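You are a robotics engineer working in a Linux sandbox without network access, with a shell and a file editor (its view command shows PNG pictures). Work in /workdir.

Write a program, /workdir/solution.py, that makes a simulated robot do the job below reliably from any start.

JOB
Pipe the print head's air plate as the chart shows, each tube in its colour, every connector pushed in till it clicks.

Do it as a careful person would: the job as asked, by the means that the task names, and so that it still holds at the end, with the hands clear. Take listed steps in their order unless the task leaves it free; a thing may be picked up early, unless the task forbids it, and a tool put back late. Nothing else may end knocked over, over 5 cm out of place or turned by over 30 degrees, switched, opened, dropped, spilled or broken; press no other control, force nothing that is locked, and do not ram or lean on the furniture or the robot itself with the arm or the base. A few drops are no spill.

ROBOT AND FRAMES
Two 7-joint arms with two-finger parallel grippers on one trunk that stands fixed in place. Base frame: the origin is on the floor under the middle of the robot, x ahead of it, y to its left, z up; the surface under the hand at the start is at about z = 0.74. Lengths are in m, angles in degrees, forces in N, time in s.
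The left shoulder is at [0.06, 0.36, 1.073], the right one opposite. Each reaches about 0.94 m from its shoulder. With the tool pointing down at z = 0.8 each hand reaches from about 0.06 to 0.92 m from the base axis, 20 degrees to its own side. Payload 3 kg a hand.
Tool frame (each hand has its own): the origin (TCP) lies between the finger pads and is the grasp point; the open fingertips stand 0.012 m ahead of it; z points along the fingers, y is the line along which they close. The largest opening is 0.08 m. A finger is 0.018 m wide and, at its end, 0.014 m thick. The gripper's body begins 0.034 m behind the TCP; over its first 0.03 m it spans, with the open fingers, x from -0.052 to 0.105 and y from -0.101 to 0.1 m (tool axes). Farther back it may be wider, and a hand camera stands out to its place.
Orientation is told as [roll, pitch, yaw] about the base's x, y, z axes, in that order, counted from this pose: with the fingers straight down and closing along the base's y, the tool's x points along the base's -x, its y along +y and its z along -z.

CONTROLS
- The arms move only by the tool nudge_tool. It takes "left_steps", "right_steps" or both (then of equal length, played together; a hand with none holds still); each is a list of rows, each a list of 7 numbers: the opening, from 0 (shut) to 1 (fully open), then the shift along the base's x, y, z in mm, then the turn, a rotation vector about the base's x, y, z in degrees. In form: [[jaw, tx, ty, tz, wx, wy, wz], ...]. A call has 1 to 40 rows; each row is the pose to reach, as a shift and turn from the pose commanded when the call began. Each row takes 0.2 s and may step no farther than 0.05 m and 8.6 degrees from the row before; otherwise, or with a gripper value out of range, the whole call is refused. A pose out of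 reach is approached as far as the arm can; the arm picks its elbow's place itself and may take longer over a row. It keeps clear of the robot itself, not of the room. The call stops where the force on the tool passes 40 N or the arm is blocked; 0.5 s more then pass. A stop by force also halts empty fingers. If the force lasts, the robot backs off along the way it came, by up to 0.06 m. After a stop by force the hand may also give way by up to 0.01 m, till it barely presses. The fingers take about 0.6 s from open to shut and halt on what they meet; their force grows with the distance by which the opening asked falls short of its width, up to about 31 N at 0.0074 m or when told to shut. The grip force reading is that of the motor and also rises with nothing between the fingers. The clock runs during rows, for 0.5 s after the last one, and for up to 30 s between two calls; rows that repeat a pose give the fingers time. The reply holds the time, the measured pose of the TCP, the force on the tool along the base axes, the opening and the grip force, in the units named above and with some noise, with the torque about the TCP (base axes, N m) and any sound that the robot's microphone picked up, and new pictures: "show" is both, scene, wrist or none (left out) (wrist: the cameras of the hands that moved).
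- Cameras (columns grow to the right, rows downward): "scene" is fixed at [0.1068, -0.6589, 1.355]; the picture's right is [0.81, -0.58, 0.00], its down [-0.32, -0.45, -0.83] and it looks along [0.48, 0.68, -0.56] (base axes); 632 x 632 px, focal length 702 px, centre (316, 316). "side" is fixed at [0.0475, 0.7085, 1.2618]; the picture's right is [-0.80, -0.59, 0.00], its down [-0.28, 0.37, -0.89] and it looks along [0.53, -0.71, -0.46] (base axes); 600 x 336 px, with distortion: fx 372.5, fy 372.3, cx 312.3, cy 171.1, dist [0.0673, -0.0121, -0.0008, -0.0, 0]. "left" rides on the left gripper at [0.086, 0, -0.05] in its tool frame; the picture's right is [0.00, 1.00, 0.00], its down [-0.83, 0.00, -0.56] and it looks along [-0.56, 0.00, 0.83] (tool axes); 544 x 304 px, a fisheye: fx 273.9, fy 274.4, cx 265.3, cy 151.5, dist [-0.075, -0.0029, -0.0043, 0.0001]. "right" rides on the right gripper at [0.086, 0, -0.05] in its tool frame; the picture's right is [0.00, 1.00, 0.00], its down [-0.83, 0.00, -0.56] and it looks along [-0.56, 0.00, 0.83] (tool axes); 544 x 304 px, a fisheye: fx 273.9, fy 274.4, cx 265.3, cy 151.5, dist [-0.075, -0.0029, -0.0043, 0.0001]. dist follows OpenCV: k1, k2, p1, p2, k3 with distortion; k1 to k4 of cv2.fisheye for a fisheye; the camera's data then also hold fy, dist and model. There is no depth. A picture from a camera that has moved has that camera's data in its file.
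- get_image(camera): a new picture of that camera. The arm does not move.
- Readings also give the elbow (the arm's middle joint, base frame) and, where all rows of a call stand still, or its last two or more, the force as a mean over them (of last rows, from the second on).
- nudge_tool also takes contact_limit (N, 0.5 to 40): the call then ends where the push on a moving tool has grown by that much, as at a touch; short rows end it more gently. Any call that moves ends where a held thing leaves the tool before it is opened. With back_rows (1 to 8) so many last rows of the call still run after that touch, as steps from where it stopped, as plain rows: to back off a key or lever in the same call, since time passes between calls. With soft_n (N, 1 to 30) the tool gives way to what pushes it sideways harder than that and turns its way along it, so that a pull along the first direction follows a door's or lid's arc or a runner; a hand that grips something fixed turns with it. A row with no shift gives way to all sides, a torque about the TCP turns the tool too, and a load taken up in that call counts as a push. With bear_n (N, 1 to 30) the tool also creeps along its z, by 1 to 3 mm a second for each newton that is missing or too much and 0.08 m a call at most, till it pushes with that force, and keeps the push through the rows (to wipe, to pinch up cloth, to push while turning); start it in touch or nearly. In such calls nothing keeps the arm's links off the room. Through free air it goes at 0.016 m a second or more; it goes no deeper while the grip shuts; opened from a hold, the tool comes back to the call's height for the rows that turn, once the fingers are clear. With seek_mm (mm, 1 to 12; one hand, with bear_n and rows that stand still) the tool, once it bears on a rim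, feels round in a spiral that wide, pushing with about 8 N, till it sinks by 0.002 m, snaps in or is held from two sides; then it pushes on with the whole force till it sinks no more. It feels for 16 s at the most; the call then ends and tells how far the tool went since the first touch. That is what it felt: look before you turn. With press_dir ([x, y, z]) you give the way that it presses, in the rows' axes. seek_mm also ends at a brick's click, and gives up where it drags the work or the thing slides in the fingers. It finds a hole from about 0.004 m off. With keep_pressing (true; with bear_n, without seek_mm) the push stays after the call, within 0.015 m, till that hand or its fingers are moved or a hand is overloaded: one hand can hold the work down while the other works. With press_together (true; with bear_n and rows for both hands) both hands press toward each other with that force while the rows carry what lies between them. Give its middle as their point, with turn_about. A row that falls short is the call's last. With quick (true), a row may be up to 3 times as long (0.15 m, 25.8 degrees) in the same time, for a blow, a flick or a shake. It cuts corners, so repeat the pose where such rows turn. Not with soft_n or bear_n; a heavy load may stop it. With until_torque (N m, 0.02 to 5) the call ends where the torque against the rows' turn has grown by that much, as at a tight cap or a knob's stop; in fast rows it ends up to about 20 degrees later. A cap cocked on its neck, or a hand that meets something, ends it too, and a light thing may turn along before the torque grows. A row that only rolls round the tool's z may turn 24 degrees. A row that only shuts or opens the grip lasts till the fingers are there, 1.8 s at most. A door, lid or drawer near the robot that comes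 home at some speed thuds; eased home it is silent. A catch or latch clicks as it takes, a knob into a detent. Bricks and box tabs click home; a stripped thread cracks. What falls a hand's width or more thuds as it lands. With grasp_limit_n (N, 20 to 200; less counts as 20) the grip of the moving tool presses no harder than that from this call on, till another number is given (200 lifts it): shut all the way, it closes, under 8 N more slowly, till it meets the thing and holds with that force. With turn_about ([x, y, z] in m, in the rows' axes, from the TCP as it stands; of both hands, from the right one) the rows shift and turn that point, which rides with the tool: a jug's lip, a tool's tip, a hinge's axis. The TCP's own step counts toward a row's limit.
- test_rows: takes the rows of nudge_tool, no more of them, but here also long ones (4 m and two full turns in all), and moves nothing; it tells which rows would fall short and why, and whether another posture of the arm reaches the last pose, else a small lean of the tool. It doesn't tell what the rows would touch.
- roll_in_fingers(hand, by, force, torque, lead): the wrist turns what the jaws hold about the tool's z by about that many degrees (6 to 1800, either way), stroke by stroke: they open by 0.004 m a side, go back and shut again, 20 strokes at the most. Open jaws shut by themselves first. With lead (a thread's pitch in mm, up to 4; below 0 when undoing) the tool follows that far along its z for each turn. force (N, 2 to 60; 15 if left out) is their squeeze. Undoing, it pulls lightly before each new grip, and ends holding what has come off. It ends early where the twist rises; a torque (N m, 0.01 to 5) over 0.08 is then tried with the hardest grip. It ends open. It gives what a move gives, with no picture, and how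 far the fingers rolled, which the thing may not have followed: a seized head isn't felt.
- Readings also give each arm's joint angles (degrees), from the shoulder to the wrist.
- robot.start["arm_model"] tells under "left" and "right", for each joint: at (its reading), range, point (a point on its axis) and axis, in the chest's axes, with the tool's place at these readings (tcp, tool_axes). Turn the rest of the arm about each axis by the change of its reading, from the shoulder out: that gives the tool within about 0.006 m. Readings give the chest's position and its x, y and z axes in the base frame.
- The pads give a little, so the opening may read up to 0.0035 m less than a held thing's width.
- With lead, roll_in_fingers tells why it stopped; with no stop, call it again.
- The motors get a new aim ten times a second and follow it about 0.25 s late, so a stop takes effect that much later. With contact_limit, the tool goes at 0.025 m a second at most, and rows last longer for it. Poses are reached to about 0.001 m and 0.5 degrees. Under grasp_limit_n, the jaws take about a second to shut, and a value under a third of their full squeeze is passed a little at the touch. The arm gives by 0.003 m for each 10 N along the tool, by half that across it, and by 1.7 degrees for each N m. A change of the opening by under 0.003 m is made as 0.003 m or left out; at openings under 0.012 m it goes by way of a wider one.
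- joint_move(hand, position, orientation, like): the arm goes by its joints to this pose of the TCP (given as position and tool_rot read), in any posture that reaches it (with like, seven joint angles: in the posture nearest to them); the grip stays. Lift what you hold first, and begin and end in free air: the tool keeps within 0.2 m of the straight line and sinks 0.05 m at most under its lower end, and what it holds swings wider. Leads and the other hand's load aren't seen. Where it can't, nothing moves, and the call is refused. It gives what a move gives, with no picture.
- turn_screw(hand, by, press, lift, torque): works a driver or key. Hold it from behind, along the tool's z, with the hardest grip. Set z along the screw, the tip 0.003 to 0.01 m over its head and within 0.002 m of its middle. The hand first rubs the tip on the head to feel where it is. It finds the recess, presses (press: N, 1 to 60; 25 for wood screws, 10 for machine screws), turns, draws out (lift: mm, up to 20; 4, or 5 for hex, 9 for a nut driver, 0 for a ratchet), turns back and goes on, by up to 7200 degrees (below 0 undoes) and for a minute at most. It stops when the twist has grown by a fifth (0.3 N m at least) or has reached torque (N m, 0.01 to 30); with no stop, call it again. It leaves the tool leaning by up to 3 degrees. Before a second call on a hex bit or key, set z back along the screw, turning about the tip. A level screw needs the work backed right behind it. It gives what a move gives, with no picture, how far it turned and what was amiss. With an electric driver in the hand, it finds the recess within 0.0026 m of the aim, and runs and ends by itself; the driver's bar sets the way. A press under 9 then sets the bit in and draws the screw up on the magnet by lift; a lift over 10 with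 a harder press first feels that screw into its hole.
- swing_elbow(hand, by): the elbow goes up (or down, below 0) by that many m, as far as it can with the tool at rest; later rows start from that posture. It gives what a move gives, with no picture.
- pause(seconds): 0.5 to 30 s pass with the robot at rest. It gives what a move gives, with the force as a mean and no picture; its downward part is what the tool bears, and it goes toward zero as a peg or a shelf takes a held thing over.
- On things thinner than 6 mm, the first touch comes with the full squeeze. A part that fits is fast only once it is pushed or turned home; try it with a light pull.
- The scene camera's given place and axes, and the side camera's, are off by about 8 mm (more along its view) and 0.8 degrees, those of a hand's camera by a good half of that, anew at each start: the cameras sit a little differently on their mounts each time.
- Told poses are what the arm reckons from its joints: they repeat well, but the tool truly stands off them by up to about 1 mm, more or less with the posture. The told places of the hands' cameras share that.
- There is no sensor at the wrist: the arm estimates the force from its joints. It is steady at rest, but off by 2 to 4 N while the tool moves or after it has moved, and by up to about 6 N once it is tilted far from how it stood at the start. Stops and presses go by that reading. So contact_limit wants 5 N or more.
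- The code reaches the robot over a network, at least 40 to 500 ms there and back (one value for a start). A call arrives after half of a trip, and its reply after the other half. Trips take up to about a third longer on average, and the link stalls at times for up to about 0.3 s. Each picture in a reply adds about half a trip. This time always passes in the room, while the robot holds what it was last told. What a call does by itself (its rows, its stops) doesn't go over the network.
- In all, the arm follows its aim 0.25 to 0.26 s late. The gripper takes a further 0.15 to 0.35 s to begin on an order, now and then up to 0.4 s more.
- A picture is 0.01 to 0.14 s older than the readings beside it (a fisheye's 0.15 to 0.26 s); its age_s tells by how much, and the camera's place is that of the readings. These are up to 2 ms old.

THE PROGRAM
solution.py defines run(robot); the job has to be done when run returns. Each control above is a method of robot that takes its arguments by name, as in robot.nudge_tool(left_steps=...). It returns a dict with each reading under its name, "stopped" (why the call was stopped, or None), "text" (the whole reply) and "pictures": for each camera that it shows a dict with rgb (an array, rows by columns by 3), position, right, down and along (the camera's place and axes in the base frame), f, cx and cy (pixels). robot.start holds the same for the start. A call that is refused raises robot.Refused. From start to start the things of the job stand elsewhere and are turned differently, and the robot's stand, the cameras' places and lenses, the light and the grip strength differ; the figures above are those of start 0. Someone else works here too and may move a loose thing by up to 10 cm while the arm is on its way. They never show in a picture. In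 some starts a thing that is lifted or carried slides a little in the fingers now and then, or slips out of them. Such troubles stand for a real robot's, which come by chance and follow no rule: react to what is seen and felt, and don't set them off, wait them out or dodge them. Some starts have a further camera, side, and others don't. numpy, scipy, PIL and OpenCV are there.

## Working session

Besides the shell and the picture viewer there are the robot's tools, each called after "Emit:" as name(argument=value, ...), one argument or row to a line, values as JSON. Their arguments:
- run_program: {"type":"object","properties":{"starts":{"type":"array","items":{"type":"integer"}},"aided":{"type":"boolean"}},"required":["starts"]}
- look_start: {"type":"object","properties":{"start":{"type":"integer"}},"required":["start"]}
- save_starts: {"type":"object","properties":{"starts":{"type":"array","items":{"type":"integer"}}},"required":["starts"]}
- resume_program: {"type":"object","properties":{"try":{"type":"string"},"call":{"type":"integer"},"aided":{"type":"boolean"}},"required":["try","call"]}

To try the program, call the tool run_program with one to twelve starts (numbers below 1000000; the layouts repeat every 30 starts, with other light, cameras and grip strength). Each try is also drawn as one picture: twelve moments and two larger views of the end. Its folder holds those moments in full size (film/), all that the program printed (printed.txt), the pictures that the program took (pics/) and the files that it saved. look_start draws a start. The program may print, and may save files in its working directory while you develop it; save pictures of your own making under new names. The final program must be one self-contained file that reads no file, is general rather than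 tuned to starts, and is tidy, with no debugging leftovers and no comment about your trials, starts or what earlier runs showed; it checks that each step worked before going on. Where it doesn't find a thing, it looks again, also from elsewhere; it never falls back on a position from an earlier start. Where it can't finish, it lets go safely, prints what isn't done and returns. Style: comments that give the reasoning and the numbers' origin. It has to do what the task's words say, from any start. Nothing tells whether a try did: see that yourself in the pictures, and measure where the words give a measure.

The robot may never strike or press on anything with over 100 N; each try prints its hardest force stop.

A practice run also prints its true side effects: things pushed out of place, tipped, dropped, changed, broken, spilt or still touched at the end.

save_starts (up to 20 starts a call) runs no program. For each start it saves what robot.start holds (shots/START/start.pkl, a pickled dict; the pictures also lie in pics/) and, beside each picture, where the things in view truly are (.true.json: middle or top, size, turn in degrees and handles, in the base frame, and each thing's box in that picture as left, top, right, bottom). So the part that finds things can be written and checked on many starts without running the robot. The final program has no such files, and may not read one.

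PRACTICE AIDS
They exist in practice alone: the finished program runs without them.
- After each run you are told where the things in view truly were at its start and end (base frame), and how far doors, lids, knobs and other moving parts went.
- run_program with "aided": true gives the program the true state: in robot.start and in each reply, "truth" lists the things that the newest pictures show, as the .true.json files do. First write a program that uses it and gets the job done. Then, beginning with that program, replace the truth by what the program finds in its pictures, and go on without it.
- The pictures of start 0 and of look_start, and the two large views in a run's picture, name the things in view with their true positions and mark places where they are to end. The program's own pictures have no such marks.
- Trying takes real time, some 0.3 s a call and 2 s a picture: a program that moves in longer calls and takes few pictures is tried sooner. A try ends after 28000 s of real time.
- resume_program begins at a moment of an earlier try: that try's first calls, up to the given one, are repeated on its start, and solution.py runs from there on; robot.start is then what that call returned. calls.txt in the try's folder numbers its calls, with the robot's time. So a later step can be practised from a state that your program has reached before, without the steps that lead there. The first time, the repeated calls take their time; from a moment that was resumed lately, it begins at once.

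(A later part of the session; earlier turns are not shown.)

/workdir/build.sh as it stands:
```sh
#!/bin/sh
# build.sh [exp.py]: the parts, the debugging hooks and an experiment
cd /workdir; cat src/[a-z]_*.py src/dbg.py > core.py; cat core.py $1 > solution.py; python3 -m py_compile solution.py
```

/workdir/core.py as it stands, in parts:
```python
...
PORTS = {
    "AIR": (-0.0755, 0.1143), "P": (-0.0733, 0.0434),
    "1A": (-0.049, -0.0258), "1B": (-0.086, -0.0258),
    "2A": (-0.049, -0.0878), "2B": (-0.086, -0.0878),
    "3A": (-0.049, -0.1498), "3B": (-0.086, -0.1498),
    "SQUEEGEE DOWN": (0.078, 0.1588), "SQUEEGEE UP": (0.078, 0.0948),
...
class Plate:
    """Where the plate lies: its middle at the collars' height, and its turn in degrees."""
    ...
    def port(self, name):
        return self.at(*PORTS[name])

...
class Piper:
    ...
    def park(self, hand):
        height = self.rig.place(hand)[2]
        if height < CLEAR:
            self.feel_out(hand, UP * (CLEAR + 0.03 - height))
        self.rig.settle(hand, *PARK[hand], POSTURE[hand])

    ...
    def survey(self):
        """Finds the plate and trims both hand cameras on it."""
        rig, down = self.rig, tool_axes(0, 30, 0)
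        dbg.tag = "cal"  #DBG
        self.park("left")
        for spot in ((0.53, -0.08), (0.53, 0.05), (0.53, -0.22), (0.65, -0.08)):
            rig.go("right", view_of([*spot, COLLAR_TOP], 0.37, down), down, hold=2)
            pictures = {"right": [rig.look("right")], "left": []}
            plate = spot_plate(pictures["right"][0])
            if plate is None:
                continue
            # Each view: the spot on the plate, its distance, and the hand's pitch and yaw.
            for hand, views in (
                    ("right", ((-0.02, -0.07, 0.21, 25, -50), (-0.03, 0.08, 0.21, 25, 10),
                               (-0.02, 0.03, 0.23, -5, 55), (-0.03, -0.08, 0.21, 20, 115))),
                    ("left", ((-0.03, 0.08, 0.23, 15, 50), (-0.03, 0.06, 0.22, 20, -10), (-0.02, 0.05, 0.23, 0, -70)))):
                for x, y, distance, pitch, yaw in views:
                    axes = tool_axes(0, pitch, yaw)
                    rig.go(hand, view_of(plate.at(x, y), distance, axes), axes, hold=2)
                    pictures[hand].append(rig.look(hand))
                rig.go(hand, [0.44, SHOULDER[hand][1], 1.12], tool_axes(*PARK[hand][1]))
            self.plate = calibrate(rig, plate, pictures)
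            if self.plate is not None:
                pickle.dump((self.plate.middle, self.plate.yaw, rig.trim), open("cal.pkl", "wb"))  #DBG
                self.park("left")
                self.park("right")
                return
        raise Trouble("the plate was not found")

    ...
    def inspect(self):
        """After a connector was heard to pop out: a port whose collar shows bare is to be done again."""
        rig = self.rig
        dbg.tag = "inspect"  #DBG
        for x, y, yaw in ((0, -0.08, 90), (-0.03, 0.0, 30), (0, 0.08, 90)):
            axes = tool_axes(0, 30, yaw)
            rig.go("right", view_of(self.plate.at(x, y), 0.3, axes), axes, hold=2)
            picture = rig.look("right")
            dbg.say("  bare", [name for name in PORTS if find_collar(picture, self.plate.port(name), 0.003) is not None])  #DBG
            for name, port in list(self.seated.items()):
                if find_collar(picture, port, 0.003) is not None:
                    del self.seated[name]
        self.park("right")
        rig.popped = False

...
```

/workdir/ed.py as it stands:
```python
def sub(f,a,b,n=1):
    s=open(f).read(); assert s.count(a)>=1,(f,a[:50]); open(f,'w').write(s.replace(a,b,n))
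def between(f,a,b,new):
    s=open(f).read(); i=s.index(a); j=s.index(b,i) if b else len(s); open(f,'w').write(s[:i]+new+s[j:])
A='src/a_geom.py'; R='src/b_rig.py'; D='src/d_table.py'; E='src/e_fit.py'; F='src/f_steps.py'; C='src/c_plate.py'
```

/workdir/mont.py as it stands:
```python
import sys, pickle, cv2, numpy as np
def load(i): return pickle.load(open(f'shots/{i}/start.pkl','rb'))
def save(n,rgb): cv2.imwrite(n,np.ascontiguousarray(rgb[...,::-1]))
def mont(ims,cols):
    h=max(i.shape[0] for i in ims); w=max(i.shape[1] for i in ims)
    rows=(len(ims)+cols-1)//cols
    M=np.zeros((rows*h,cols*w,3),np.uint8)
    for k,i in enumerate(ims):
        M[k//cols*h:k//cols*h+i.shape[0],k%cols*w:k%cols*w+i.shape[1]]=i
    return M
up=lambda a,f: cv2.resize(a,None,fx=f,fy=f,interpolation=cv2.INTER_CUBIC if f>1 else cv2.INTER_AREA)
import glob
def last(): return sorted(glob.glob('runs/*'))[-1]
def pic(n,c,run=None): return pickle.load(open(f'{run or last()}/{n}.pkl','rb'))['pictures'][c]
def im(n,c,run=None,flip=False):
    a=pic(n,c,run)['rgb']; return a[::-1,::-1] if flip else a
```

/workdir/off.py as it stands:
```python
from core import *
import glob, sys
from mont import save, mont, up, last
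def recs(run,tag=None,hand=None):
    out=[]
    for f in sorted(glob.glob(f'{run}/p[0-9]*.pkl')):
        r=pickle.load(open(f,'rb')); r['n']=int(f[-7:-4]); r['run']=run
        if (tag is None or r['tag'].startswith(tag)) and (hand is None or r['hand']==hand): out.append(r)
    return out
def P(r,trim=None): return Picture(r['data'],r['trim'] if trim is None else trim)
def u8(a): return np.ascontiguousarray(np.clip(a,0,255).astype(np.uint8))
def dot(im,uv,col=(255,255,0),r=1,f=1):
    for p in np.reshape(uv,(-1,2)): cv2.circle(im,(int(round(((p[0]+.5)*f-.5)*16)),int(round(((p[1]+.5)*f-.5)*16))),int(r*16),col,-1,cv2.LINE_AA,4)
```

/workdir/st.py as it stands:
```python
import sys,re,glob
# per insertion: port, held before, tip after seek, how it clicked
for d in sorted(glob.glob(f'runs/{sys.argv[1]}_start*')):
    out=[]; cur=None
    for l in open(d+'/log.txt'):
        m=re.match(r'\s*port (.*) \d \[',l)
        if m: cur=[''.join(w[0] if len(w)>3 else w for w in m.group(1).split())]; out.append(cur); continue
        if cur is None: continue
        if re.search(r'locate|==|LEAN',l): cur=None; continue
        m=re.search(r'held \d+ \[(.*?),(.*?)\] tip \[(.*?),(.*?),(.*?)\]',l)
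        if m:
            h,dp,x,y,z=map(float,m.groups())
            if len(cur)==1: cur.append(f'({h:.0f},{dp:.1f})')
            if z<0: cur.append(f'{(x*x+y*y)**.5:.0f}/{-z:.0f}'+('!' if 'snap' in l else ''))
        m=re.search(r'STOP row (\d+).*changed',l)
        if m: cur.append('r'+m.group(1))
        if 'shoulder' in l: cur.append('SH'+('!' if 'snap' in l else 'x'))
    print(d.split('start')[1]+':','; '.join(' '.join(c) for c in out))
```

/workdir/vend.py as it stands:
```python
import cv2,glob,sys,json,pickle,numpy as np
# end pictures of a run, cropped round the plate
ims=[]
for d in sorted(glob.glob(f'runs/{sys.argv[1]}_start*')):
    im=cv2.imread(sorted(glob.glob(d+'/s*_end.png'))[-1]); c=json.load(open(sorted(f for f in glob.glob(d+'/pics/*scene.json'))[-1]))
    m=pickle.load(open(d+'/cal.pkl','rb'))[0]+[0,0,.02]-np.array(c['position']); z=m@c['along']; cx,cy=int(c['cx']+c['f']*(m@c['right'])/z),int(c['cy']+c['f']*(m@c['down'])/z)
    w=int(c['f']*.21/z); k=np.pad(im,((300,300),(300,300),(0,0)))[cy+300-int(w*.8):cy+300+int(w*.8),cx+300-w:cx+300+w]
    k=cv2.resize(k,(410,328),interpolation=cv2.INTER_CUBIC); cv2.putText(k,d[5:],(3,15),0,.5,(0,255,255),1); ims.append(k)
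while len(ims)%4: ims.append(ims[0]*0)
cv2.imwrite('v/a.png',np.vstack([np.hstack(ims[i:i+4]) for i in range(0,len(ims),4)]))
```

```bash
cd /workdir && cat > t59.py <<'E'
from off import *
import collections
H=collections.Counter()
for run in sorted(glob.glob('runs/0[34]*_start*')):
    if not os.path.exists(run+'/cal.pkl'): continue
    m,yaw,trim=pickle.load(open(run+'/cal.pkl','rb')); pl=Plate(m,yaw); z={}
    for f in sorted(glob.glob(f'{run}/p[0-9][0-9][0-9].pkl')):
        r=pickle.load(open(f,'rb'))
        if not r.get('truth'): break
        if r['tag']!='done': continue
        for t in r['truth']:
            if 'connector' not in t['name'] or not .8<t['centre'][2]<.825: continue
            for n in PORTS:
                if np.linalg.norm((np.array(t['centre'])-pl.port(n))[:2])<.008: z.setdefault(n,[]).append((t['centre'][2],t['tilt']))
    for n,v in z.items():
        H[v[-1][0]]+=1
        if max(v)[0]>.811: print(run,n,v)
print(sorted(H.items()))
E
python3 t59.py; sed -n '232,243p' runs/048_start57/calls.txt; sed -n 1,5p runs/048_start57/log.txt | cut -c1-200
```

```text
runs/048_start57 SQUEEGEE UP [(0.813, 6), (0.813, 6), (0.814, 6)]
[(0.809, 42), (0.81, 62), (0.811, 3), (0.814, 1)]
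232 457.1 s nudge_tool
233 459.0 s nudge_tool
234 461.4 s nudge_tool
235 463.0 s nudge_tool
236 464.8 s nudge_tool
237 467.4 s nudge_tool
238 472.8 s nudge_tool
239 476.4 s nudge_tool
240 477.6 s nudge_tool
241 480.1 s joint_move
242 480.3 s get_image
243 482.8 s nudge_tool
recovered call 6 t 480.1 real 89 l [0.629,-0.029,1.005] [42,0,-155] op 0.0024 q [36,18,-1,113,64,23,-176] r [0.46,-0.2,1.12] [0,-10,90] op 0.05 q [18,-24,0,137,11,64,-76]
  LEAN 7 rec 1A:35/90 1B:6/165 P:57/62
== SQUEEGEE UP call 7 t 480.1 real 90 l [0.629,-0.029,1.005] [42,0,-155] op 0.0024 q [36,18,-1,113,64,23,-176] r [0.46,-0.2,1.12] [0,-10,90] op 0.05 q [18,-24,0,137,11,64,-76]
  locate 14 off [5.0,-5.9,-3.8] tilt [-10.5,-3.0] 1.0 0.91 true [0.4, 0.1, 0.5] tilt 11
   held 18 [8.0,-7.3] true [0.7, -2.0, 1.3] tilt 4 op 0.0119
```

```bash
cd /workdir && for r in 046 047 048; do echo $r: $(sed -n '30p;100p;200p;226,235p' runs/${r}_start57/calls.txt | awk '{printf "%s:%s ",$1,$2}'); done; cat runs/048_start57/printed.txt | head -5; ls runs/048_start57 | grep -v '^p[0-9]' | head -20
```

```text
046: 30:52.6 100:176.2 200:393.0 226:439.0 227:439.1 228:440.1 229:441.8 230:443.9 231:444.8 232:452.9 233:454.7 234:457.1 235:458.4
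047: 30:52.6 100:176.2 200:393.0 226:439.0 227:439.1 228:440.1 229:441.8 230:443.9 231:444.8 232:452.9 233:453.0 234:454.9 235:455.0
048: 30:52.6 100:176.2 200:393.0 226:439.0 227:439.1 228:440.1 229:441.8 230:443.9 231:444.8 232:457.1 233:459.0 234:461.4 235:463.0
FLOOD DOWN to 2A: injected miss
cal.pkl
calls.txt
film
film.png
log.txt
pics
printed.txt
s007_lean.png
s040_lean.png
s046_lean.png
s100_trouble.png
s138_lean.png
s145_lean.png
s249_lean.png
s256_lean.png
s257_end.png
solution.py
```

```bash
cd /workdir && cat > exp.py <<'E'
def run(robot):
    t=robot.start['text']; print([l[:160] for l in t.splitlines() if 'heard' in l or 'stopp' in l or 'clock' in l or 'right_position' in l])
    r=robot.get_image(camera='right')
    print([(x['centre'],x['tilt']) for x in r['truth'] if 'orange tube conn' in x['name'] and .79<x['centre'][2]<.83])
E
./build.sh exp.py
```

```text
(no output)
```

Emit:
resume_program(
  try="048_start57",
  call=232,
  aided=true,
)

```text
start 57: the program ran to its end; ended at 453 s after 1 calls; force stops 0; side effects: air plugb is still touched; air tube orange is still touched; air tube green is still touched; picture: runs/049_start57/film.png
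truly, at the start (base frame, m): black air tube middle [0.328, 0.177, 0.743]; black tube connector middle [0.36, 0.077, 0.746], turned -154.0 degrees; black tube connector middle [0.395, 0.096, 0.746], turned -154.0 degrees; green air tube middle [0.659, 0.215, 0.743]; green tube connector middle [0.633, 0.113, 0.746], turned 15.0 degrees; green tube connector middle [0.672, 0.111, 0.746], turned 166.0 degrees; orange air tube middle [0.532, 0.227, 0.743]; orange tube connector middle [0.536, 0.123, 0.746], turned 41.0 degrees; orange tube connector middle [0.575, 0.132, 0.746], turned 41.0 degrees; green air tube middle [0.453, -0.513, 0.743]; green tube connector middle [0.381, -0.437, 0.746], turned 61.0 degrees; green tube connector middle [0.415, -0.415, 0.746], turned -160.0 degrees; orange air tube middle [0.528, -0.51, 0.743]; orange tube connector middle [0.475, -0.42, 0.746], turned 132.0 degrees; orange tube connector middle [0.513, -0.407, 0.746], turned 36.0 degrees; green air tube middle [0.46, 0.169, 0.743]
truly, at the end (base frame, m): black air tube middle [0.398, -0.09, 0.867]; black tube connector middle [0.454, -0.054, 0.809], turned 105.0 degrees; black tube connector middle [0.456, -0.125, 0.81], turned 125.0 degrees; green tube connector middle [0.633, 0.113, 0.746], turned 15.0 degrees; green tube connector middle [0.672, 0.111, 0.746], turned 166.0 degrees; orange air tube middle [0.623, -0.044, 0.934]; orange tube connector middle [0.589, -0.054, 0.898], turned -64.0 degrees; orange tube connector middle [0.606, -0.074, 0.809], turned -114.0 degrees; green air tube middle [0.453, -0.513, 0.743]; green tube connector middle [0.381, -0.437, 0.746], turned 61.0 degrees; green tube connector middle [0.415, -0.415, 0.746], turned -160.0 degrees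; orange air tube middle [0.528, -0.51, 0.743]; orange tube connector middle [0.475, -0.42, 0.746], turned 132.0 degrees; orange tube connector middle [0.513, -0.407, 0.746], turned 36.0 degrees; green air tube middle [0.516, -0.078, 0.882]; green tube connector middle [0.48, -0.193, 0.81], turned -49.0 degrees
['clock: 452.9', 'right_position: [0.604, -0.0783, 0.8158]', 'heard: snap', 'stopped in row 5 (right hand): it sank and bears again, or is held from two sides; the commanded pose is now the measured one']
[([0.606, -0.074, 0.809], 2)]
```

```bash
cd /workdir && python3 - <<'E'
from ed import *
sub(F,'''is to be done again."""
        rig = self.rig
''','''is to be done again."""
        rig, count = self.rig, len(self.seated)
''')
sub(F,'''        self.park("right")
        rig.popped = False
''','''        if len(self.seated) == count:
            print("a connector was heard to come loose, but every port is still taken")
        self.park("right")
        rig.popped = False
''')
E
./build.sh; cp -r src src_c9; awk 'length>120' src/[a-z]_*.py | grep -v DBG
```

```text
(no output)
```

Emit:
run_program(
  starts=[60,67,70,71,73,75,76,79,82,85,86,87],
)

```text
start 60: the program ran to its end; ended at 1408 s after 699 calls; force stops 0; side effects: none; picture: runs/050_start60/film.png
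truly, at the start (base frame, m): black air tube middle [0.392, 0.361, 0.743]; black tube connector middle [0.394, 0.256, 0.746], turned 31.0 degrees; black tube connector middle [0.433, 0.265, 0.746], turned -178.0 degrees; green air tube middle [0.722, 0.356, 0.744]; green tube connector middle [0.756, 0.254, 0.746], turned -155.0 degrees; green tube connector middle [0.781, 0.276, 0.746], turned -157.0 degrees; orange air tube middle [0.682, 0.364, 0.744]; orange tube connector middle [0.658, 0.264, 0.746], turned 174.0 degrees; orange tube connector middle [0.683, 0.261, 0.747], turned -153.0 degrees; green air tube middle [0.362, -0.285, 0.742]; green tube connector middle [0.387, -0.183, 0.746], turned -24.0 degrees; green tube connector middle [0.423, -0.2, 0.746], turned -24.0 degrees; orange air tube middle [0.516, -0.326, 0.743]; orange tube connector middle [0.526, -0.222, 0.746], turned 87.0 degrees; orange tube connector middle [0.564, -0.234, 0.746], turned 2.0 degrees; green air tube middle [0.477, 0.37, 0.743]
truly, at the end (base frame, m): black air tube middle [0.447, 0.111, 0.865]; black tube connector middle [0.504, 0.146, 0.809], turned 106.0 degrees; black tube connector middle [0.506, 0.075, 0.81], turned 124.0 degrees; green air tube middle [0.561, 0.043, 0.876]; green tube connector middle [0.53, -0.056, 0.81], turned -58.0 degrees; green tube connector middle [0.657, 0.068, 0.809], turned -117.0 degrees; orange air tube middle [0.551, 0.097, 0.882]; orange tube connector middle [0.656, 0.126, 0.81], turned 50.0 degrees; orange tube connector middle [0.493, 0.007, 0.81], turned 87.0 degrees; green air tube middle [0.596, -0.052, 0.869]; green tube connector middle [0.531, -0.117, 0.811], turned -73.0 degrees; green tube connector middle [0.657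, -0.117, 0.81], turned -114.0 degrees; orange air tube middle [0.556, -0.041, 0.874]; orange tube connector middle [0.493, -0.118, 0.811], turned -87.0 degrees; orange tube connector middle [0.657, -0.054, 0.809], turned -106.0 degrees; green air tube middle [0.563, 0.125, 0.877]

start 67: the program ran to its end; ended at 1700 s after 827 calls; force stops 0; side effects: none; picture: runs/050_start67/film.png
truly, at the start (base frame, m): black air tube middle [0.462, 0.202, 0.743]; black tube connector middle [0.461, 0.098, 0.746], turned 29.0 degrees; black tube connector middle [0.5, 0.104, 0.746], turned 180.0 degrees; green air tube middle [0.726, 0.204, 0.744]; green tube connector middle [0.749, 0.103, 0.746], turned 27.0 degrees; green tube connector middle [0.787, 0.117, 0.746], turned 26.0 degrees; orange air tube middle [0.665, 0.173, 0.745]; orange tube connector middle [0.636, 0.072, 0.746], turned -6.0 degrees; orange tube connector middle [0.676, 0.07, 0.746], turned -1.0 degrees; green air tube middle [0.474, -0.526, 0.743]; green tube connector middle [0.485, -0.422, 0.746], turned 11.0 degrees; green tube connector middle [0.523, -0.434, 0.746], turned 152.0 degrees; orange air tube middle [0.562, -0.518, 0.743]; orange tube connector middle [0.587, -0.417, 0.746], turned 78.0 degrees; orange tube connector middle [0.624, -0.433, 0.746], turned -6.0 degrees; green air tube middle [0.601, 0.171, 0.743]
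truly, at the end (base frame, m): black air tube middle [0.496, -0.087, 0.87]; black tube connector middle [0.556, -0.125, 0.809], turned -54.0 degrees; black tube connector middle [0.554, -0.054, 0.81], turned -64.0 degrees; green air tube middle [0.612, -0.158, 0.876]; green tube connector middle [0.58, -0.256, 0.81], turned -53.0 degrees; green tube connector middle [0.707, -0.132, 0.809], turned -108.0 degrees; orange air tube middle [0.601, -0.102, 0.881]; orange tube connector middle [0.543, -0.193, 0.81], turned -95.0 degrees; orange tube connector middle [0.707, -0.074, 0.809], turned -113.0 degrees; green air tube middle [0.637, -0.268, 0.88]; green tube connector middle [0.707, -0.318, 0.811], turned 85.0 degrees; green tube connector middle [0.58, -0.318, 0.809], turned 104.0 degrees; orange air tube middle [0.605, -0.184, 0.877]; orange tube connector middle [0.543, -0.256, 0.809], turned -83.0 degrees; orange tube connector middle [0.707, -0.196, 0.809], turned -101.0 degrees; green air tube middle [0.612, -0.075, 0.877]

start 70: the program ran to its end; ended at 1395 s after 694 calls; force stops 0; side effects: none; picture: runs/050_start70/film.png
truly, at the start (base frame, m): black air tube middle [0.449, 0.393, 0.743]; black tube connector middle [0.408, 0.297, 0.746], turned 7.0 degrees; black tube connector middle [0.447, 0.289, 0.746], turned 158.0 degrees; green air tube middle [0.685, 0.398, 0.743]; green tube connector middle [0.68, 0.293, 0.746], turned 28.0 degrees; green tube connector middle [0.719, 0.299, 0.746], turned 178.0 degrees; orange air tube middle [0.609, 0.351, 0.743]; orange tube connector middle [0.598, 0.246, 0.746], turned 9.0 degrees; orange tube connector middle [0.625, 0.25, 0.746], turned 17.0 degrees; green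 air tube middle [0.42, -0.315, 0.743]; green tube connector middle [0.405, -0.211, 0.746], turned 26.0 degrees; green tube connector middle [0.445, -0.213, 0.746], turned 166.0 degrees; orange air tube middle [0.609, -0.338, 0.743]; orange tube connector middle [0.548, -0.253, 0.746], turned 128.0 degrees; orange tube connector middle [0.585, -0.236, 0.746], turned 43.0 degrees; green air tube middle [0.541, 0.43, 0.745]
truly, at the end (base frame, m): black air tube middle [0.449, 0.112, 0.879]; black tube connector middle [0.506, 0.075, 0.811], turned -50.0 degrees; black tube connector middle [0.504, 0.146, 0.809], turned -55.0 degrees; green air tube middle [0.56, 0.041, 0.878]; green tube connector middle [0.53, -0.056, 0.809], turned -55.0 degrees; green tube connector middle [0.657, 0.068, 0.81], turned -113.0 degrees; orange air tube middle [0.551, 0.097, 0.883]; orange tube connector middle [0.493, 0.007, 0.81], turned -93.0 degrees; orange tube connector middle [0.656, 0.126, 0.81], turned -112.0 degrees; green air tube middle [0.595, -0.054, 0.872]; green tube connector middle [0.531, -0.117, 0.81], turned -73.0 degrees; green tube connector middle [0.657, -0.117, 0.81], turned -113.0 degrees; orange air tube middle [0.556, 0.017, 0.879]; orange tube connector middle [0.657, 0.004, 0.809], turned 71.0 degrees; orange tube connector middle [0.493, -0.056, 0.81], turned 104.0 degrees; green air tube middle [0.565, 0.112, 0.863]

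start 71: the program ran to its end; ended at 1483 s after 681 calls; force stops 0; side effects: none; picture: runs/050_start71/film.png
truly, at the start (base frame, m): black air tube middle [0.369, 0.41, 0.742]; black tube connector middle [0.41, 0.314, 0.746], turned -146.0 degrees; black tube connector middle [0.443, 0.336, 0.747], turned -150.0 degrees; green air tube middle [0.678, 0.38, 0.744]; green tube connector middle [0.693, 0.278, 0.746], turned 17.0 degrees; green tube connector middle [0.732, 0.289, 0.746], turned 21.0 degrees; orange air tube middle [0.622, 0.42, 0.745]; orange tube connector middle [0.595, 0.318, 0.746], turned 176.0 degrees; orange tube connector middle [0.635, 0.317, 0.746], turned 176.0 degrees; green air tube middle [0.432, -0.331, 0.743]; green tube connector middle [0.385, -0.238, 0.746], turned 45.0 degrees; green tube connector middle [0.423, -0.227, 0.746], turned -175.0 degrees; orange air tube middle [0.577, -0.318, 0.743]; orange tube connector middle [0.532, -0.224, 0.746], turned 117.0 degrees; orange tube connector middle [0.571, -0.214, 0.746], turned 33.0 degrees; green air tube middle [0.448, 0.294, 0.743]
truly, at the end (base frame, m): black air tube middle [0.447, 0.109, 0.865]; black tube connector middle [0.504, 0.146, 0.809], turned 105.0 degrees; black tube connector middle [0.506, 0.075, 0.81], turned 126.0 degrees; green air tube middle [0.561, 0.043, 0.875]; green tube connector middle [0.53, -0.056, 0.81], turned -56.0 degrees; green tube connector middle [0.657, 0.068, 0.809], turned -113.0 degrees; orange air tube middle [0.551, 0.098, 0.881]; orange tube connector middle [0.493, 0.007, 0.81], turned -107.0 degrees; orange tube connector middle [0.657, 0.126, 0.809], turned -114.0 degrees; green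 air tube middle [0.588, -0.071, 0.884]; green tube connector middle [0.657, -0.118, 0.81], turned 82.0 degrees; green tube connector middle [0.53, -0.118, 0.809], turned 106.0 degrees; orange air tube middle [0.557, 0.019, 0.875]; orange tube connector middle [0.657, 0.004, 0.809], turned 72.0 degrees; orange tube connector middle [0.493, -0.056, 0.81], turned 96.0 degrees; green air tube middle [0.571, 0.127, 0.881]

start 73: the program ran to its end; ended at 1444 s after 703 calls; force stops 0; side effects: none; picture: runs/050_start73/film.png
truly, at the start (base frame, m): black air tube middle [0.326, 0.32, 0.743]; black tube connector middle [0.317, 0.216, 0.746], turned 25.0 degrees; black tube connector middle [0.357, 0.22, 0.746], turned 176.0 degrees; green air tube middle [0.607, 0.276, 0.743]; green tube connector middle [0.612, 0.172, 0.746], turned 33.0 degrees; green tube connector middle [0.651, 0.181, 0.746], turned -176.0 degrees; orange air tube middle [0.533, 0.321, 0.743]; orange tube connector middle [0.511, 0.219, 0.746], turned 26.0 degrees; orange tube connector middle [0.551, 0.218, 0.746], turned 26.0 degrees; green air tube middle [0.372, -0.414, 0.743]; green tube connector middle [0.298, -0.341, 0.746], turned 64.0 degrees; green tube connector middle [0.331, -0.318, 0.746], turned -158.0 degrees; orange air tube middle [0.468, -0.469, 0.743]; orange tube connector middle [0.423, -0.375, 0.746], turned 128.0 degrees; orange tube connector middle [0.461, -0.365, 0.746], turned 32.0 degrees; green air tube middle [0.446, 0.288, 0.743]
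truly, at the end (base frame, m): black air tube middle [0.379, -0.02, 0.877]; black tube connector middle [0.404, 0.046, 0.81], turned 107.0 degrees; black tube connector middle [0.406, -0.025, 0.81], turned 126.0 degrees; green air tube middle [0.461, -0.058, 0.876]; green tube connector middle [0.43, -0.156, 0.809], turned -57.0 degrees; green tube connector middle [0.557, -0.032, 0.809], turned -112.0 degrees; orange air tube middle [0.451, -0.001, 0.879]; orange tube connector middle [0.393, -0.093, 0.81], turned -95.0 degrees; orange tube connector middle [0.557, 0.026, 0.809], turned -120.0 degrees; green air tube middle [0.494, -0.153, 0.87]; green tube connector middle [0.43, -0.217, 0.81], turned -72.0 degrees; green tube connector middle [0.557, -0.217, 0.81], turned -112.0 degrees; orange air tube middle [0.455, -0.083, 0.877]; orange tube connector middle [0.393, -0.156, 0.81], turned -84.0 degrees; orange tube connector middle [0.557, -0.096, 0.809], turned -111.0 degrees; green air tube middle [0.462, 0.024, 0.878]

start 75: the program ran to its end; ended at 1661 s after 708 calls; force stops 0; side effects: none; picture: runs/050_start75/film.png
truly, at the start (base frame, m): black air tube middle [0.309, 0.187, 0.744]; black tube connector middle [0.275, 0.088, 0.746], turned 166.0 degrees; black tube connector middle [0.315, 0.084, 0.746], turned 172.0 degrees; green air tube middle [0.628, 0.303, 0.743]; green tube connector middle [0.572, 0.215, 0.746], turned -3.0 degrees; green tube connector middle [0.609, 0.2, 0.746], turned 148.0 degrees; orange air tube middle [0.493, 0.308, 0.743]; orange tube connector middle [0.476, 0.205, 0.746], turned 30.0 degrees; orange tube connector middle [0.516, 0.207, 0.746], turned 30.0 degrees; green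 air tube middle [0.367, -0.423, 0.743]; green tube connector middle [0.366, -0.318, 0.746], turned 18.0 degrees; green tube connector middle [0.405, -0.326, 0.746], turned 159.0 degrees; orange air tube middle [0.459, -0.443, 0.743]; orange tube connector middle [0.438, -0.34, 0.746], turned 103.0 degrees; orange tube connector middle [0.478, -0.34, 0.746], turned 19.0 degrees; green air tube middle [0.356, 0.265, 0.743]
truly, at the end (base frame, m): black air tube middle [0.366, -0.005, 0.867]; black tube connector middle [0.403, 0.046, 0.81], turned 103.0 degrees; black tube connector middle [0.406, -0.025, 0.81], turned 126.0 degrees; green air tube middle [0.46, -0.058, 0.874]; green tube connector middle [0.43, -0.156, 0.809], turned -57.0 degrees; green tube connector middle [0.557, -0.032, 0.809], turned -112.0 degrees; orange air tube middle [0.451, 0.0, 0.879]; orange tube connector middle [0.393, -0.094, 0.809], turned -97.0 degrees; orange tube connector middle [0.557, 0.026, 0.809], turned -112.0 degrees; green air tube middle [0.495, -0.153, 0.87]; green tube connector middle [0.43, -0.217, 0.81], turned -74.0 degrees; green tube connector middle [0.557, -0.217, 0.81], turned -112.0 degrees; orange air tube middle [0.457, -0.081, 0.875]; orange tube connector middle [0.557, -0.096, 0.809], turned 74.0 degrees; orange tube connector middle [0.393, -0.156, 0.809], turned 103.0 degrees; green air tube middle [0.461, 0.022, 0.876]

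start 76: the program ran to its end; ended at 1565 s after 672 calls; force stops 0; side effects: none; picture: runs/050_start76/film.png
truly, at the start (base frame, m): black air tube middle [0.409, 0.272, 0.743]; black tube connector middle [0.425, 0.169, 0.746], turned 38.0 degrees; black tube connector middle [0.462, 0.182, 0.746], turned -171.0 degrees; green air tube middle [0.743, 0.223, 0.743]; green tube connector middle [0.672, 0.146, 0.746], turned -13.0 degrees; green tube connector middle [0.706, 0.125, 0.746], turned 138.0 degrees; orange air tube middle [0.6, 0.222, 0.743]; orange tube connector middle [0.58, 0.12, 0.746], turned 27.0 degrees; orange tube connector middle [0.62, 0.12, 0.746], turned 27.0 degrees; green air tube middle [0.424, -0.456, 0.743]; green tube connector middle [0.398, -0.355, 0.746], turned 32.0 degrees; green tube connector middle [0.438, -0.353, 0.746], turned 172.0 degrees; orange air tube middle [0.517, -0.493, 0.743]; orange tube connector middle [0.538, -0.391, 0.746], turned 80.0 degrees; orange tube connector middle [0.575, -0.407, 0.746], turned -4.0 degrees; green air tube middle [0.509, 0.217, 0.743]
truly, at the end (base frame, m): black air tube middle [0.458, -0.019, 0.891]; black tube connector middle [0.505, -0.075, 0.81], turned -54.0 degrees; black tube connector middle [0.503, -0.004, 0.81], turned -60.0 degrees; green air tube middle [0.561, -0.023, 0.875]; green tube connector middle [0.53, -0.144, 0.81], turned -53.0 degrees; green tube connector middle [0.657, 0.04, 0.81], turned -110.0 degrees; orange air tube middle [0.552, -0.052, 0.882]; orange tube connector middle [0.493, -0.144, 0.809], turned -96.0 degrees; orange tube connector middle [0.657, -0.024, 0.809], turned -120.0 degrees; green air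 tube middle [0.588, -0.22, 0.883]; green tube connector middle [0.657, -0.268, 0.809], turned 86.0 degrees; green tube connector middle [0.53, -0.268, 0.809], turned 112.0 degrees; orange air tube middle [0.554, -0.132, 0.873]; orange tube connector middle [0.493, -0.206, 0.81], turned -84.0 degrees; orange tube connector middle [0.657, -0.146, 0.809], turned -110.0 degrees; green air tube middle [0.561, -0.102, 0.872]

start 79: the program ran to its end; ended at 1503 s after 727 calls; force stops 0; side effects: none; picture: runs/050_start79/film.png
truly, at the start (base frame, m): black air tube middle [0.372, 0.191, 0.743]; black tube connector middle [0.354, 0.088, 0.746], turned 20.0 degrees; black tube connector middle [0.394, 0.089, 0.746], turned 171.0 degrees; green air tube middle [0.645, 0.229, 0.743]; green tube connector middle [0.62, 0.127, 0.746], turned 16.0 degrees; green tube connector middle [0.66, 0.125, 0.746], turned 167.0 degrees; orange air tube middle [0.536, 0.217, 0.743]; orange tube connector middle [0.526, 0.113, 0.746], turned 43.0 degrees; orange tube connector middle [0.566, 0.117, 0.746], turned 55.0 degrees; green air tube middle [0.467, -0.544, 0.745]; green tube connector middle [0.406, -0.454, 0.746], turned -153.0 degrees; green tube connector middle [0.443, -0.447, 0.746], turned -153.0 degrees; orange air tube middle [0.478, -0.559, 0.745]; orange tube connector middle [0.495, -0.456, 0.747], turned -43.0 degrees; orange tube connector middle [0.539, -0.471, 0.746], turned -27.0 degrees; green air tube middle [0.476, 0.168, 0.743]
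truly, at the end (base frame, m): black air tube middle [0.411, -0.072, 0.895]; black tube connector middle [0.455, -0.125, 0.81], turned -52.0 degrees; black tube connector middle [0.453, -0.054, 0.81], turned -57.0 degrees; green air tube middle [0.514, -0.089, 0.865]; green tube connector middle [0.607, -0.01, 0.81], turned 51.0 degrees; green tube connector middle [0.48, -0.194, 0.81], turned 127.0 degrees; orange air tube middle [0.501, -0.103, 0.883]; orange tube connector middle [0.606, -0.074, 0.81], turned 52.0 degrees; orange tube connector middle [0.443, -0.193, 0.81], turned 87.0 degrees; green air tube middle [0.541, -0.265, 0.885]; green tube connector middle [0.607, -0.317, 0.811], turned 72.0 degrees; green tube connector middle [0.48, -0.317, 0.81], turned 119.0 degrees; orange air tube middle [0.503, -0.242, 0.87]; orange tube connector middle [0.443, -0.318, 0.81], turned -99.0 degrees; orange tube connector middle [0.607, -0.254, 0.809], turned -118.0 degrees; green air tube middle [0.51, -0.155, 0.876]

start 82: the program ran to its end; ended at 1429 s after 726 calls; force stops 0; side effects: none; picture: runs/050_start82/film.png
truly, at the start (base frame, m): black air tube middle [0.407, 0.213, 0.743]; black tube connector middle [0.388, 0.11, 0.746], turned 20.0 degrees; black tube connector middle [0.428, 0.11, 0.746], turned 170.0 degrees; green air tube middle [0.768, 0.11, 0.743]; green tube connector middle [0.79, 0.008, 0.746], turned 42.0 degrees; green tube connector middle [0.827, 0.024, 0.746], turned -167.0 degrees; orange air tube middle [0.564, 0.193, 0.744]; orange tube connector middle [0.598, 0.093, 0.746], turned 29.0 degrees; orange tube connector middle [0.631, 0.114, 0.746], turned 30.0 degrees; green air tube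 middle [0.429, -0.517, 0.743]; green tube connector middle [0.434, -0.412, 0.746], turned 15.0 degrees; green tube connector middle [0.473, -0.422, 0.746], turned 155.0 degrees; orange air tube middle [0.57, -0.555, 0.743]; orange tube connector middle [0.528, -0.459, 0.746], turned 143.0 degrees; orange tube connector middle [0.553, -0.455, 0.746], turned -177.0 degrees; green air tube middle [0.526, 0.178, 0.744]
truly, at the end (base frame, m): black air tube middle [0.447, -0.07, 0.882]; black tube connector middle [0.505, -0.125, 0.81], turned -44.0 degrees; black tube connector middle [0.503, -0.054, 0.81], turned -56.0 degrees; green air tube middle [0.562, -0.157, 0.877]; green tube connector middle [0.53, -0.256, 0.81], turned -53.0 degrees; green tube connector middle [0.657, -0.132, 0.809], turned -111.0 degrees; orange air tube middle [0.55, -0.1, 0.879]; orange tube connector middle [0.657, -0.074, 0.809], turned 50.0 degrees; orange tube connector middle [0.493, -0.193, 0.81], turned 79.0 degrees; green air tube middle [0.589, -0.269, 0.881]; green tube connector middle [0.657, -0.318, 0.809], turned 79.0 degrees; green tube connector middle [0.53, -0.318, 0.811], turned 105.0 degrees; orange air tube middle [0.556, -0.181, 0.876]; orange tube connector middle [0.657, -0.196, 0.81], turned 70.0 degrees; orange tube connector middle [0.493, -0.256, 0.809], turned 110.0 degrees; green air tube middle [0.561, -0.075, 0.877]

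start 85: the program ran to its end; ended at 1379 s after 699 calls; force stops 0; side effects: none; picture: runs/050_start85/film.png
truly, at the start (base frame, m): black air tube middle [0.358, 0.367, 0.744]; black tube connector middle [0.317, 0.26, 0.746], turned 166.0 degrees; black tube connector middle [0.359, 0.275, 0.746], turned 159.0 degrees; green air tube middle [0.699, 0.309, 0.743]; green tube connector middle [0.626, 0.234, 0.746], turned -14.0 degrees; green tube connector middle [0.659, 0.212, 0.746], turned 136.0 degrees; orange air tube middle [0.494, 0.352, 0.743]; orange tube connector middle [0.486, 0.247, 0.746], turned 34.0 degrees; orange tube connector middle [0.525, 0.252, 0.746], turned 34.0 degrees; green air tube middle [0.305, -0.372, 0.743]; green tube connector middle [0.315, -0.268, 0.746], turned 12.0 degrees; green tube connector middle [0.354, -0.28, 0.746], turned 152.0 degrees; orange air tube middle [0.447, -0.368, 0.743]; orange tube connector middle [0.442, -0.264, 0.746], turned 95.0 degrees; orange tube connector middle [0.482, -0.269, 0.746], turned 10.0 degrees; green air tube middle [0.407, 0.328, 0.744]
truly, at the end (base frame, m): black air tube middle [0.368, 0.056, 0.884]; black tube connector middle [0.406, 0.025, 0.809], turned -72.0 degrees; black tube connector middle [0.404, 0.096, 0.809], turned -57.0 degrees; green air tube middle [0.462, -0.006, 0.877]; green tube connector middle [0.43, -0.105, 0.81], turned -56.0 degrees; green tube connector middle [0.557, 0.018, 0.809], turned -111.0 degrees; orange air tube middle [0.452, 0.047, 0.881]; orange tube connector middle [0.393, -0.044, 0.809], turned -96.0 degrees; orange tube connector middle [0.557, 0.076, 0.809], turned -115.0 degrees; green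 air tube middle [0.495, -0.103, 0.871]; green tube connector middle [0.43, -0.167, 0.81], turned -76.0 degrees; green tube connector middle [0.557, -0.167, 0.81], turned -113.0 degrees; orange air tube middle [0.455, -0.034, 0.878]; orange tube connector middle [0.393, -0.106, 0.81], turned -85.0 degrees; orange tube connector middle [0.557, -0.046, 0.809], turned -109.0 degrees; green air tube middle [0.477, 0.046, 0.855]

start 86: the program ran to its end; ended at 1519 s after 678 calls; force stops 0; side effects: none; picture: runs/050_start86/film.png
truly, at the start (base frame, m): black air tube middle [0.392, 0.308, 0.743]; black tube connector middle [0.391, 0.203, 0.746], turned 29.0 degrees; black tube connector middle [0.43, 0.211, 0.746], turned -180.0 degrees; green air tube middle [0.693, 0.304, 0.743]; green tube connector middle [0.692, 0.199, 0.746], turned 30.0 degrees; green tube connector middle [0.732, 0.207, 0.746], turned -179.0 degrees; orange air tube middle [0.579, 0.309, 0.743]; orange tube connector middle [0.583, 0.204, 0.746], turned 41.0 degrees; orange tube connector middle [0.622, 0.213, 0.746], turned 41.0 degrees; green air tube middle [0.43, -0.406, 0.743]; green tube connector middle [0.462, -0.306, 0.746], turned 0.0 degrees; green tube connector middle [0.497, -0.326, 0.746], turned 140.0 degrees; orange air tube middle [0.595, -0.459, 0.743]; orange tube connector middle [0.551, -0.364, 0.746], turned 117.0 degrees; orange tube connector middle [0.59, -0.354, 0.746], turned 32.0 degrees; green air tube middle [0.495, 0.287, 0.743]
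truly, at the end (base frame, m): black air tube middle [0.448, 0.01, 0.864]; black tube connector middle [0.504, 0.046, 0.809], turned 106.0 degrees; black tube connector middle [0.506, -0.025, 0.81], turned 125.0 degrees; green air tube middle [0.561, -0.058, 0.878]; green tube connector middle [0.53, -0.156, 0.811], turned -56.0 degrees; green tube connector middle [0.657, -0.032, 0.809], turned -110.0 degrees; orange air tube middle [0.551, -0.002, 0.881]; orange tube connector middle [0.493, -0.094, 0.809], turned -96.0 degrees; orange tube connector middle [0.657, 0.026, 0.809], turned -115.0 degrees; green air tube middle [0.595, -0.154, 0.872]; green tube connector middle [0.531, -0.217, 0.81], turned -75.0 degrees; green tube connector middle [0.657, -0.217, 0.81], turned -113.0 degrees; orange air tube middle [0.557, -0.082, 0.877]; orange tube connector middle [0.657, -0.096, 0.809], turned 72.0 degrees; orange tube connector middle [0.493, -0.156, 0.809], turned 111.0 degrees; green air tube middle [0.561, 0.026, 0.876]

start 87: the program ran to its end; ended at 1449 s after 699 calls; force stops 0; side effects: none; picture: runs/050_start87/film.png
truly, at the start (base frame, m): black air tube middle [0.328, 0.177, 0.743]; black tube connector middle [0.36, 0.077, 0.746], turned -154.0 degrees; black tube connector middle [0.395, 0.097, 0.746], turned -154.0 degrees; green air tube middle [0.659, 0.215, 0.743]; green tube connector middle [0.633, 0.114, 0.746], turned 15.0 degrees; green tube connector middle [0.672, 0.111, 0.746], turned 166.0 degrees; orange air tube middle [0.532, 0.227, 0.743]; orange tube connector middle [0.536, 0.123, 0.746], turned 41.0 degrees; orange tube connector middle [0.575, 0.132, 0.746], turned 41.0 degrees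; green air tube middle [0.453, -0.513, 0.743]; green tube connector middle [0.381, -0.437, 0.746], turned 61.0 degrees; green tube connector middle [0.415, -0.415, 0.746], turned -160.0 degrees; orange air tube middle [0.529, -0.51, 0.743]; orange tube connector middle [0.475, -0.42, 0.746], turned 132.0 degrees; orange tube connector middle [0.513, -0.407, 0.746], turned 36.0 degrees; green air tube middle [0.46, 0.169, 0.743]
truly, at the end (base frame, m): black air tube middle [0.398, -0.087, 0.869]; black tube connector middle [0.454, -0.054, 0.809], turned 106.0 degrees; black tube connector middle [0.456, -0.125, 0.811], turned 125.0 degrees; green air tube middle [0.512, -0.158, 0.878]; green tube connector middle [0.48, -0.256, 0.811], turned -53.0 degrees; green tube connector middle [0.607, -0.132, 0.809], turned -117.0 degrees; orange air tube middle [0.501, -0.101, 0.881]; orange tube connector middle [0.443, -0.193, 0.81], turned -94.0 degrees; orange tube connector middle [0.607, -0.074, 0.809], turned -112.0 degrees; green air tube middle [0.538, -0.269, 0.881]; green tube connector middle [0.607, -0.318, 0.809], turned 79.0 degrees; green tube connector middle [0.48, -0.318, 0.809], turned 118.0 degrees; orange air tube middle [0.507, -0.184, 0.878]; orange tube connector middle [0.443, -0.256, 0.809], turned -86.0 degrees; orange tube connector middle [0.607, -0.196, 0.81], turned -108.0 degrees; green air tube middle [0.511, -0.074, 0.876]
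```

```bash
cd /workdir; for d in runs/050_start*; do echo "${d##*start}: snaps $(grep -c "STOP.*snap" $d/log.txt) pops $(grep -c pop $d/log.txt) caught $(grep -c CAUGHT $d/log.txt) trouble $(grep -c TROUBLE $d/log.txt) locates $(grep -c locate $d/log.txt) pinches $(grep -c pinched $d/log.txt) | $(tr '\n' ';' < $d/printed.txt | cut -c1-150)"; done; python3 st.py 050 | cut -c1-420; python3 vend.py 050
```

```text
60: snaps 14 pops 0 caught 0 trouble 0 locates 17 pinches 7 | 
67: snaps 14 pops 0 caught 0 trouble 0 locates 30 pinches 7 | 
70: snaps 14 pops 0 caught 0 trouble 0 locates 17 pinches 7 | 
71: snaps 14 pops 0 caught 0 trouble 0 locates 18 pinches 7 | 
73: snaps 14 pops 0 caught 0 trouble 0 locates 19 pinches 7 | 
75: snaps 14 pops 0 caught 0 trouble 0 locates 20 pinches 7 | 
76: snaps 14 pops 0 caught 0 trouble 0 locates 17 pinches 7 | 
79: snaps 14 pops 0 caught 0 trouble 0 locates 19 pinches 7 | 
82: snaps 14 pops 0 caught 0 trouble 0 locates 18 pinches 7 | 
85: snaps 14 pops 0 caught 0 trouble 0 locates 19 pinches 7 | 
86: snaps 14 pops 0 caught 0 trouble 0 locates 17 pinches 7 | 
87: snaps 14 pops 0 caught 0 trouble 0 locates 17 pinches 7 | 
60: AIR (6,-0.5) 1/10!; P (7,-4.0) 1/7; SD (7,-3.6) 0/10!; 1A (6,-3.2) 0/11!; SUP (8,-5.6) 2/8; 1B (8,-4.8) 0/10!; FD (8,-4.8) 0/11!; 2A (7,-3.6) 0/7; FUP (9,-5.2) 1/10!; 2B (7,-5.2) 1/10!; LD (9,-4.8) 1/10!; 3B (6,-4.4) 1/7; LUP (8,-5.2) 1/10!; 3A (7,-4.8) 3/7 r39
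67: AIR (10,-3.3) 2/6; P (10,-5.4) 0/11!; SD (8,-5.8) 0/10!; 1A (10,-4.7) 1/6; SUP (7,-6.6) 1/10!; 1B (5,-4.0) 1/9!; FD (8,-5.8) 2/10!; 2A (9,-6.2) 1/10!; FUP (8,-5.8) 1/10!; 2B (9,-4.7) 1/10!; LD (8,-3.3) 1/10!; 3B (9,-5.1) 0/10!; LUP (8,-5.8) 2/8; 3A (9,-5.1) 0/9!
70: AIR (8,-2.6) 1/6; P (8,-5.5) 2/6; SD (9,-3.3) 0/10!; 1A (7,-4.0) 1/10!; SUP (9,-6.2) 1/10!; 1B (9,-4.7) 1/11!; FD (6,-5.8) 2/5; 2A (10,-4.0) 1/10!; FUP (9,-5.5) 3/8!; 2B (8,-4.4) 3/5; LD (9,-5.8) 1/10!; 3B (7,-5.8) 1/10!; LUP (8,-5.1) 2/10!; 3A (6,-3.3) 0/10! r39
71: AIR (8,-0.7) 0/10!; P (6,-3.6) 1/10!; SD (10,-6.0) 1/10!; 1A (9,-6.4) 2/11!; SUP (8,-5.6) 1/10!; 1B (9,-5.9) 1/8; FD (10,-4.8) 0/11!; 2A (8,-4.4) 0/11!; FUP (8,-5.6) 1/10!; 2B (8,-6.3) 1/10!; LD (8,-4.0) 1/10!; 3B (8,-4.8) 1/11!; LUP (7,-4.8) 1/10!; 3A (8,-6.3) 1/10!
73: AIR (7,-2.9) 0/10!; P (7,-5.1) 0/10!; SD (7,-5.9) 1/10!; 1A (9,-6.7) 1/8; SUP (8,-5.5) 1/10!; 1B (8,-6.3) 1/7; FD (8,-6.3) 1/10!; 2A (8,-5.5) 1/10!; FUP (7,-5.9) 1/10!; 2B (6,-4.8) 0/7; LD (7,-5.5) 2/10!; 3B (7,-5.1) 2/10!; LUP (7,-5.9) 2/10!; 3A (9,-5.9) 1/10! r39
75: AIR (6,-0.6) 0/10!; P (8,-0.6) 1/10!; SD (8,-5.2) 3/7; 1A (6,-4.4) 1/10!; SUP (8,-4.8) 1/10!; 1B (7,-5.6) 1/10!; FD (8,-4.8) 1/10!; 2A (7,-4.4) 0/10!; FUP (8,-4.8) 1/10!; 2B (6,-4.8) 0/10!; LD (8,-6.0) 1/10!; 3B (7,-5.2) 0/11!; LUP (8,-4.0) 0/10!; 3A (6,-4.0) 1/11! r39
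76: AIR (5,-0.1) 0/10!; P (7,-5.1) 1/10!; SD (8,-5.9) 1/10!; 1A (6,-5.1) 1/10!; SUP (7,-5.1) 1/10!; 1B (6,-5.5) 1/10!; FD (9,-5.9) 1/10!; 2A (7,-2.9) 1/10!; FUP (8,-4.7) 1/11!; 2B (6,-5.1) 1/10!; LD (8,-5.1) 1/10!; 3B (8,-6.2) 1/10!; LUP (7,-5.5) 0/10!; 3A (6,-6.2) 1/11!
79: AIR (6,-1.2) 0/10!; P (8,-6.1) 1/10!; SD (7,-4.0) 0/10!; 1A (6,-2.8) 2/10!; SUP (8,-4.1) 3/6; 1B (7,-4.8) 0/10!; FD (7,-4.4) 1/10!; 2A (6,-4.8) 1/10!; FUP (9,-5.7) 2/10!; 2B (5,-4.8) 0/7; LD (6,-4.0) 0/10!; 3B (8,-6.9) 2/7; LUP (7,-4.4) 2/7; 3A (6,-4.0) 0/11!
82: AIR (7,-3.6) 1/10!; P (7,-4.8) 0/6 r8; SD (10,-5.2) 0/5; 1A (8,-6.5) 2/5; SUP (8,-4.4) 1/10!; 1B (7,-4.8) 1/10!; FD (8,-4.8) 1/10!; 2A (8,-5.2) 0/9!; FUP (6,-3.2) 3/6; 2B (6,-4.8) 0/10!; LD (8,-3.6) 1/10!; 3B (5,-5.2) 0/7; LUP (8,-5.3) 1/10!; 3A (7,-4.8) 1/8!
85: AIR (7,-2.9) 0/10!; P (9,-6.5) 0/10!; SD (8,-4.4) 0/10!; 1A (7,-3.3) 1/11!; SUP (8,-7.0) 1/11!; 1B (7,-4.7) 2/10!; FD (8,-5.8) 1/10!; 2A (6,-4.0) 1/11!; FUP (9,-5.1) 0/10!; 2B (7,-4.0) 0/11!; LD (8,-5.1) 1/7; 3B (7,-6.2) 1/10!; LUP (7,-5.5) 1/10!; 3A (6,-3.3) 0/11! r39
86: AIR (6,-0.6) 1/10!; P (9,-4.7) 1/10!; SD (7,-5.4) 1/10!; 1A (9,-5.1) 1/10!; SUP (9,-6.9) 1/10!; 1B (6,-4.0) 1/10!; FD (7,-5.4) 0/10!; 2A (8,-5.4) 0/6; FUP (9,-5.1) 1/10!; 2B (6,-5.4) 1/10!; LD (8,-2.9) 1/10!; 3B (7,-3.7) 1/10!; LUP (8,-6.2) 2/7; 3A (11,-4.7) 1/10! r39
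87: AIR (7,0.8) 1/10!; P (6,-5.5) 1/7; SD (8,-4.4) 1/10!; 1A (9,-4.0) 0/7; SUP (8,-4.8) 1/10!; 1B (8,-4.8) 1/11!; FD (7,-4.8) 1/10!; 2A (9,-4.8) 2/9!; FUP (9,-4.4) 2/6; 2B (7,-5.6) 1/10!; LD (8,-4.4) 1/11!; 3B (6,-5.2) 1/10!; LUP (8,-4.4) 1/11!; 3A (8,-6.3) 0/10!
```

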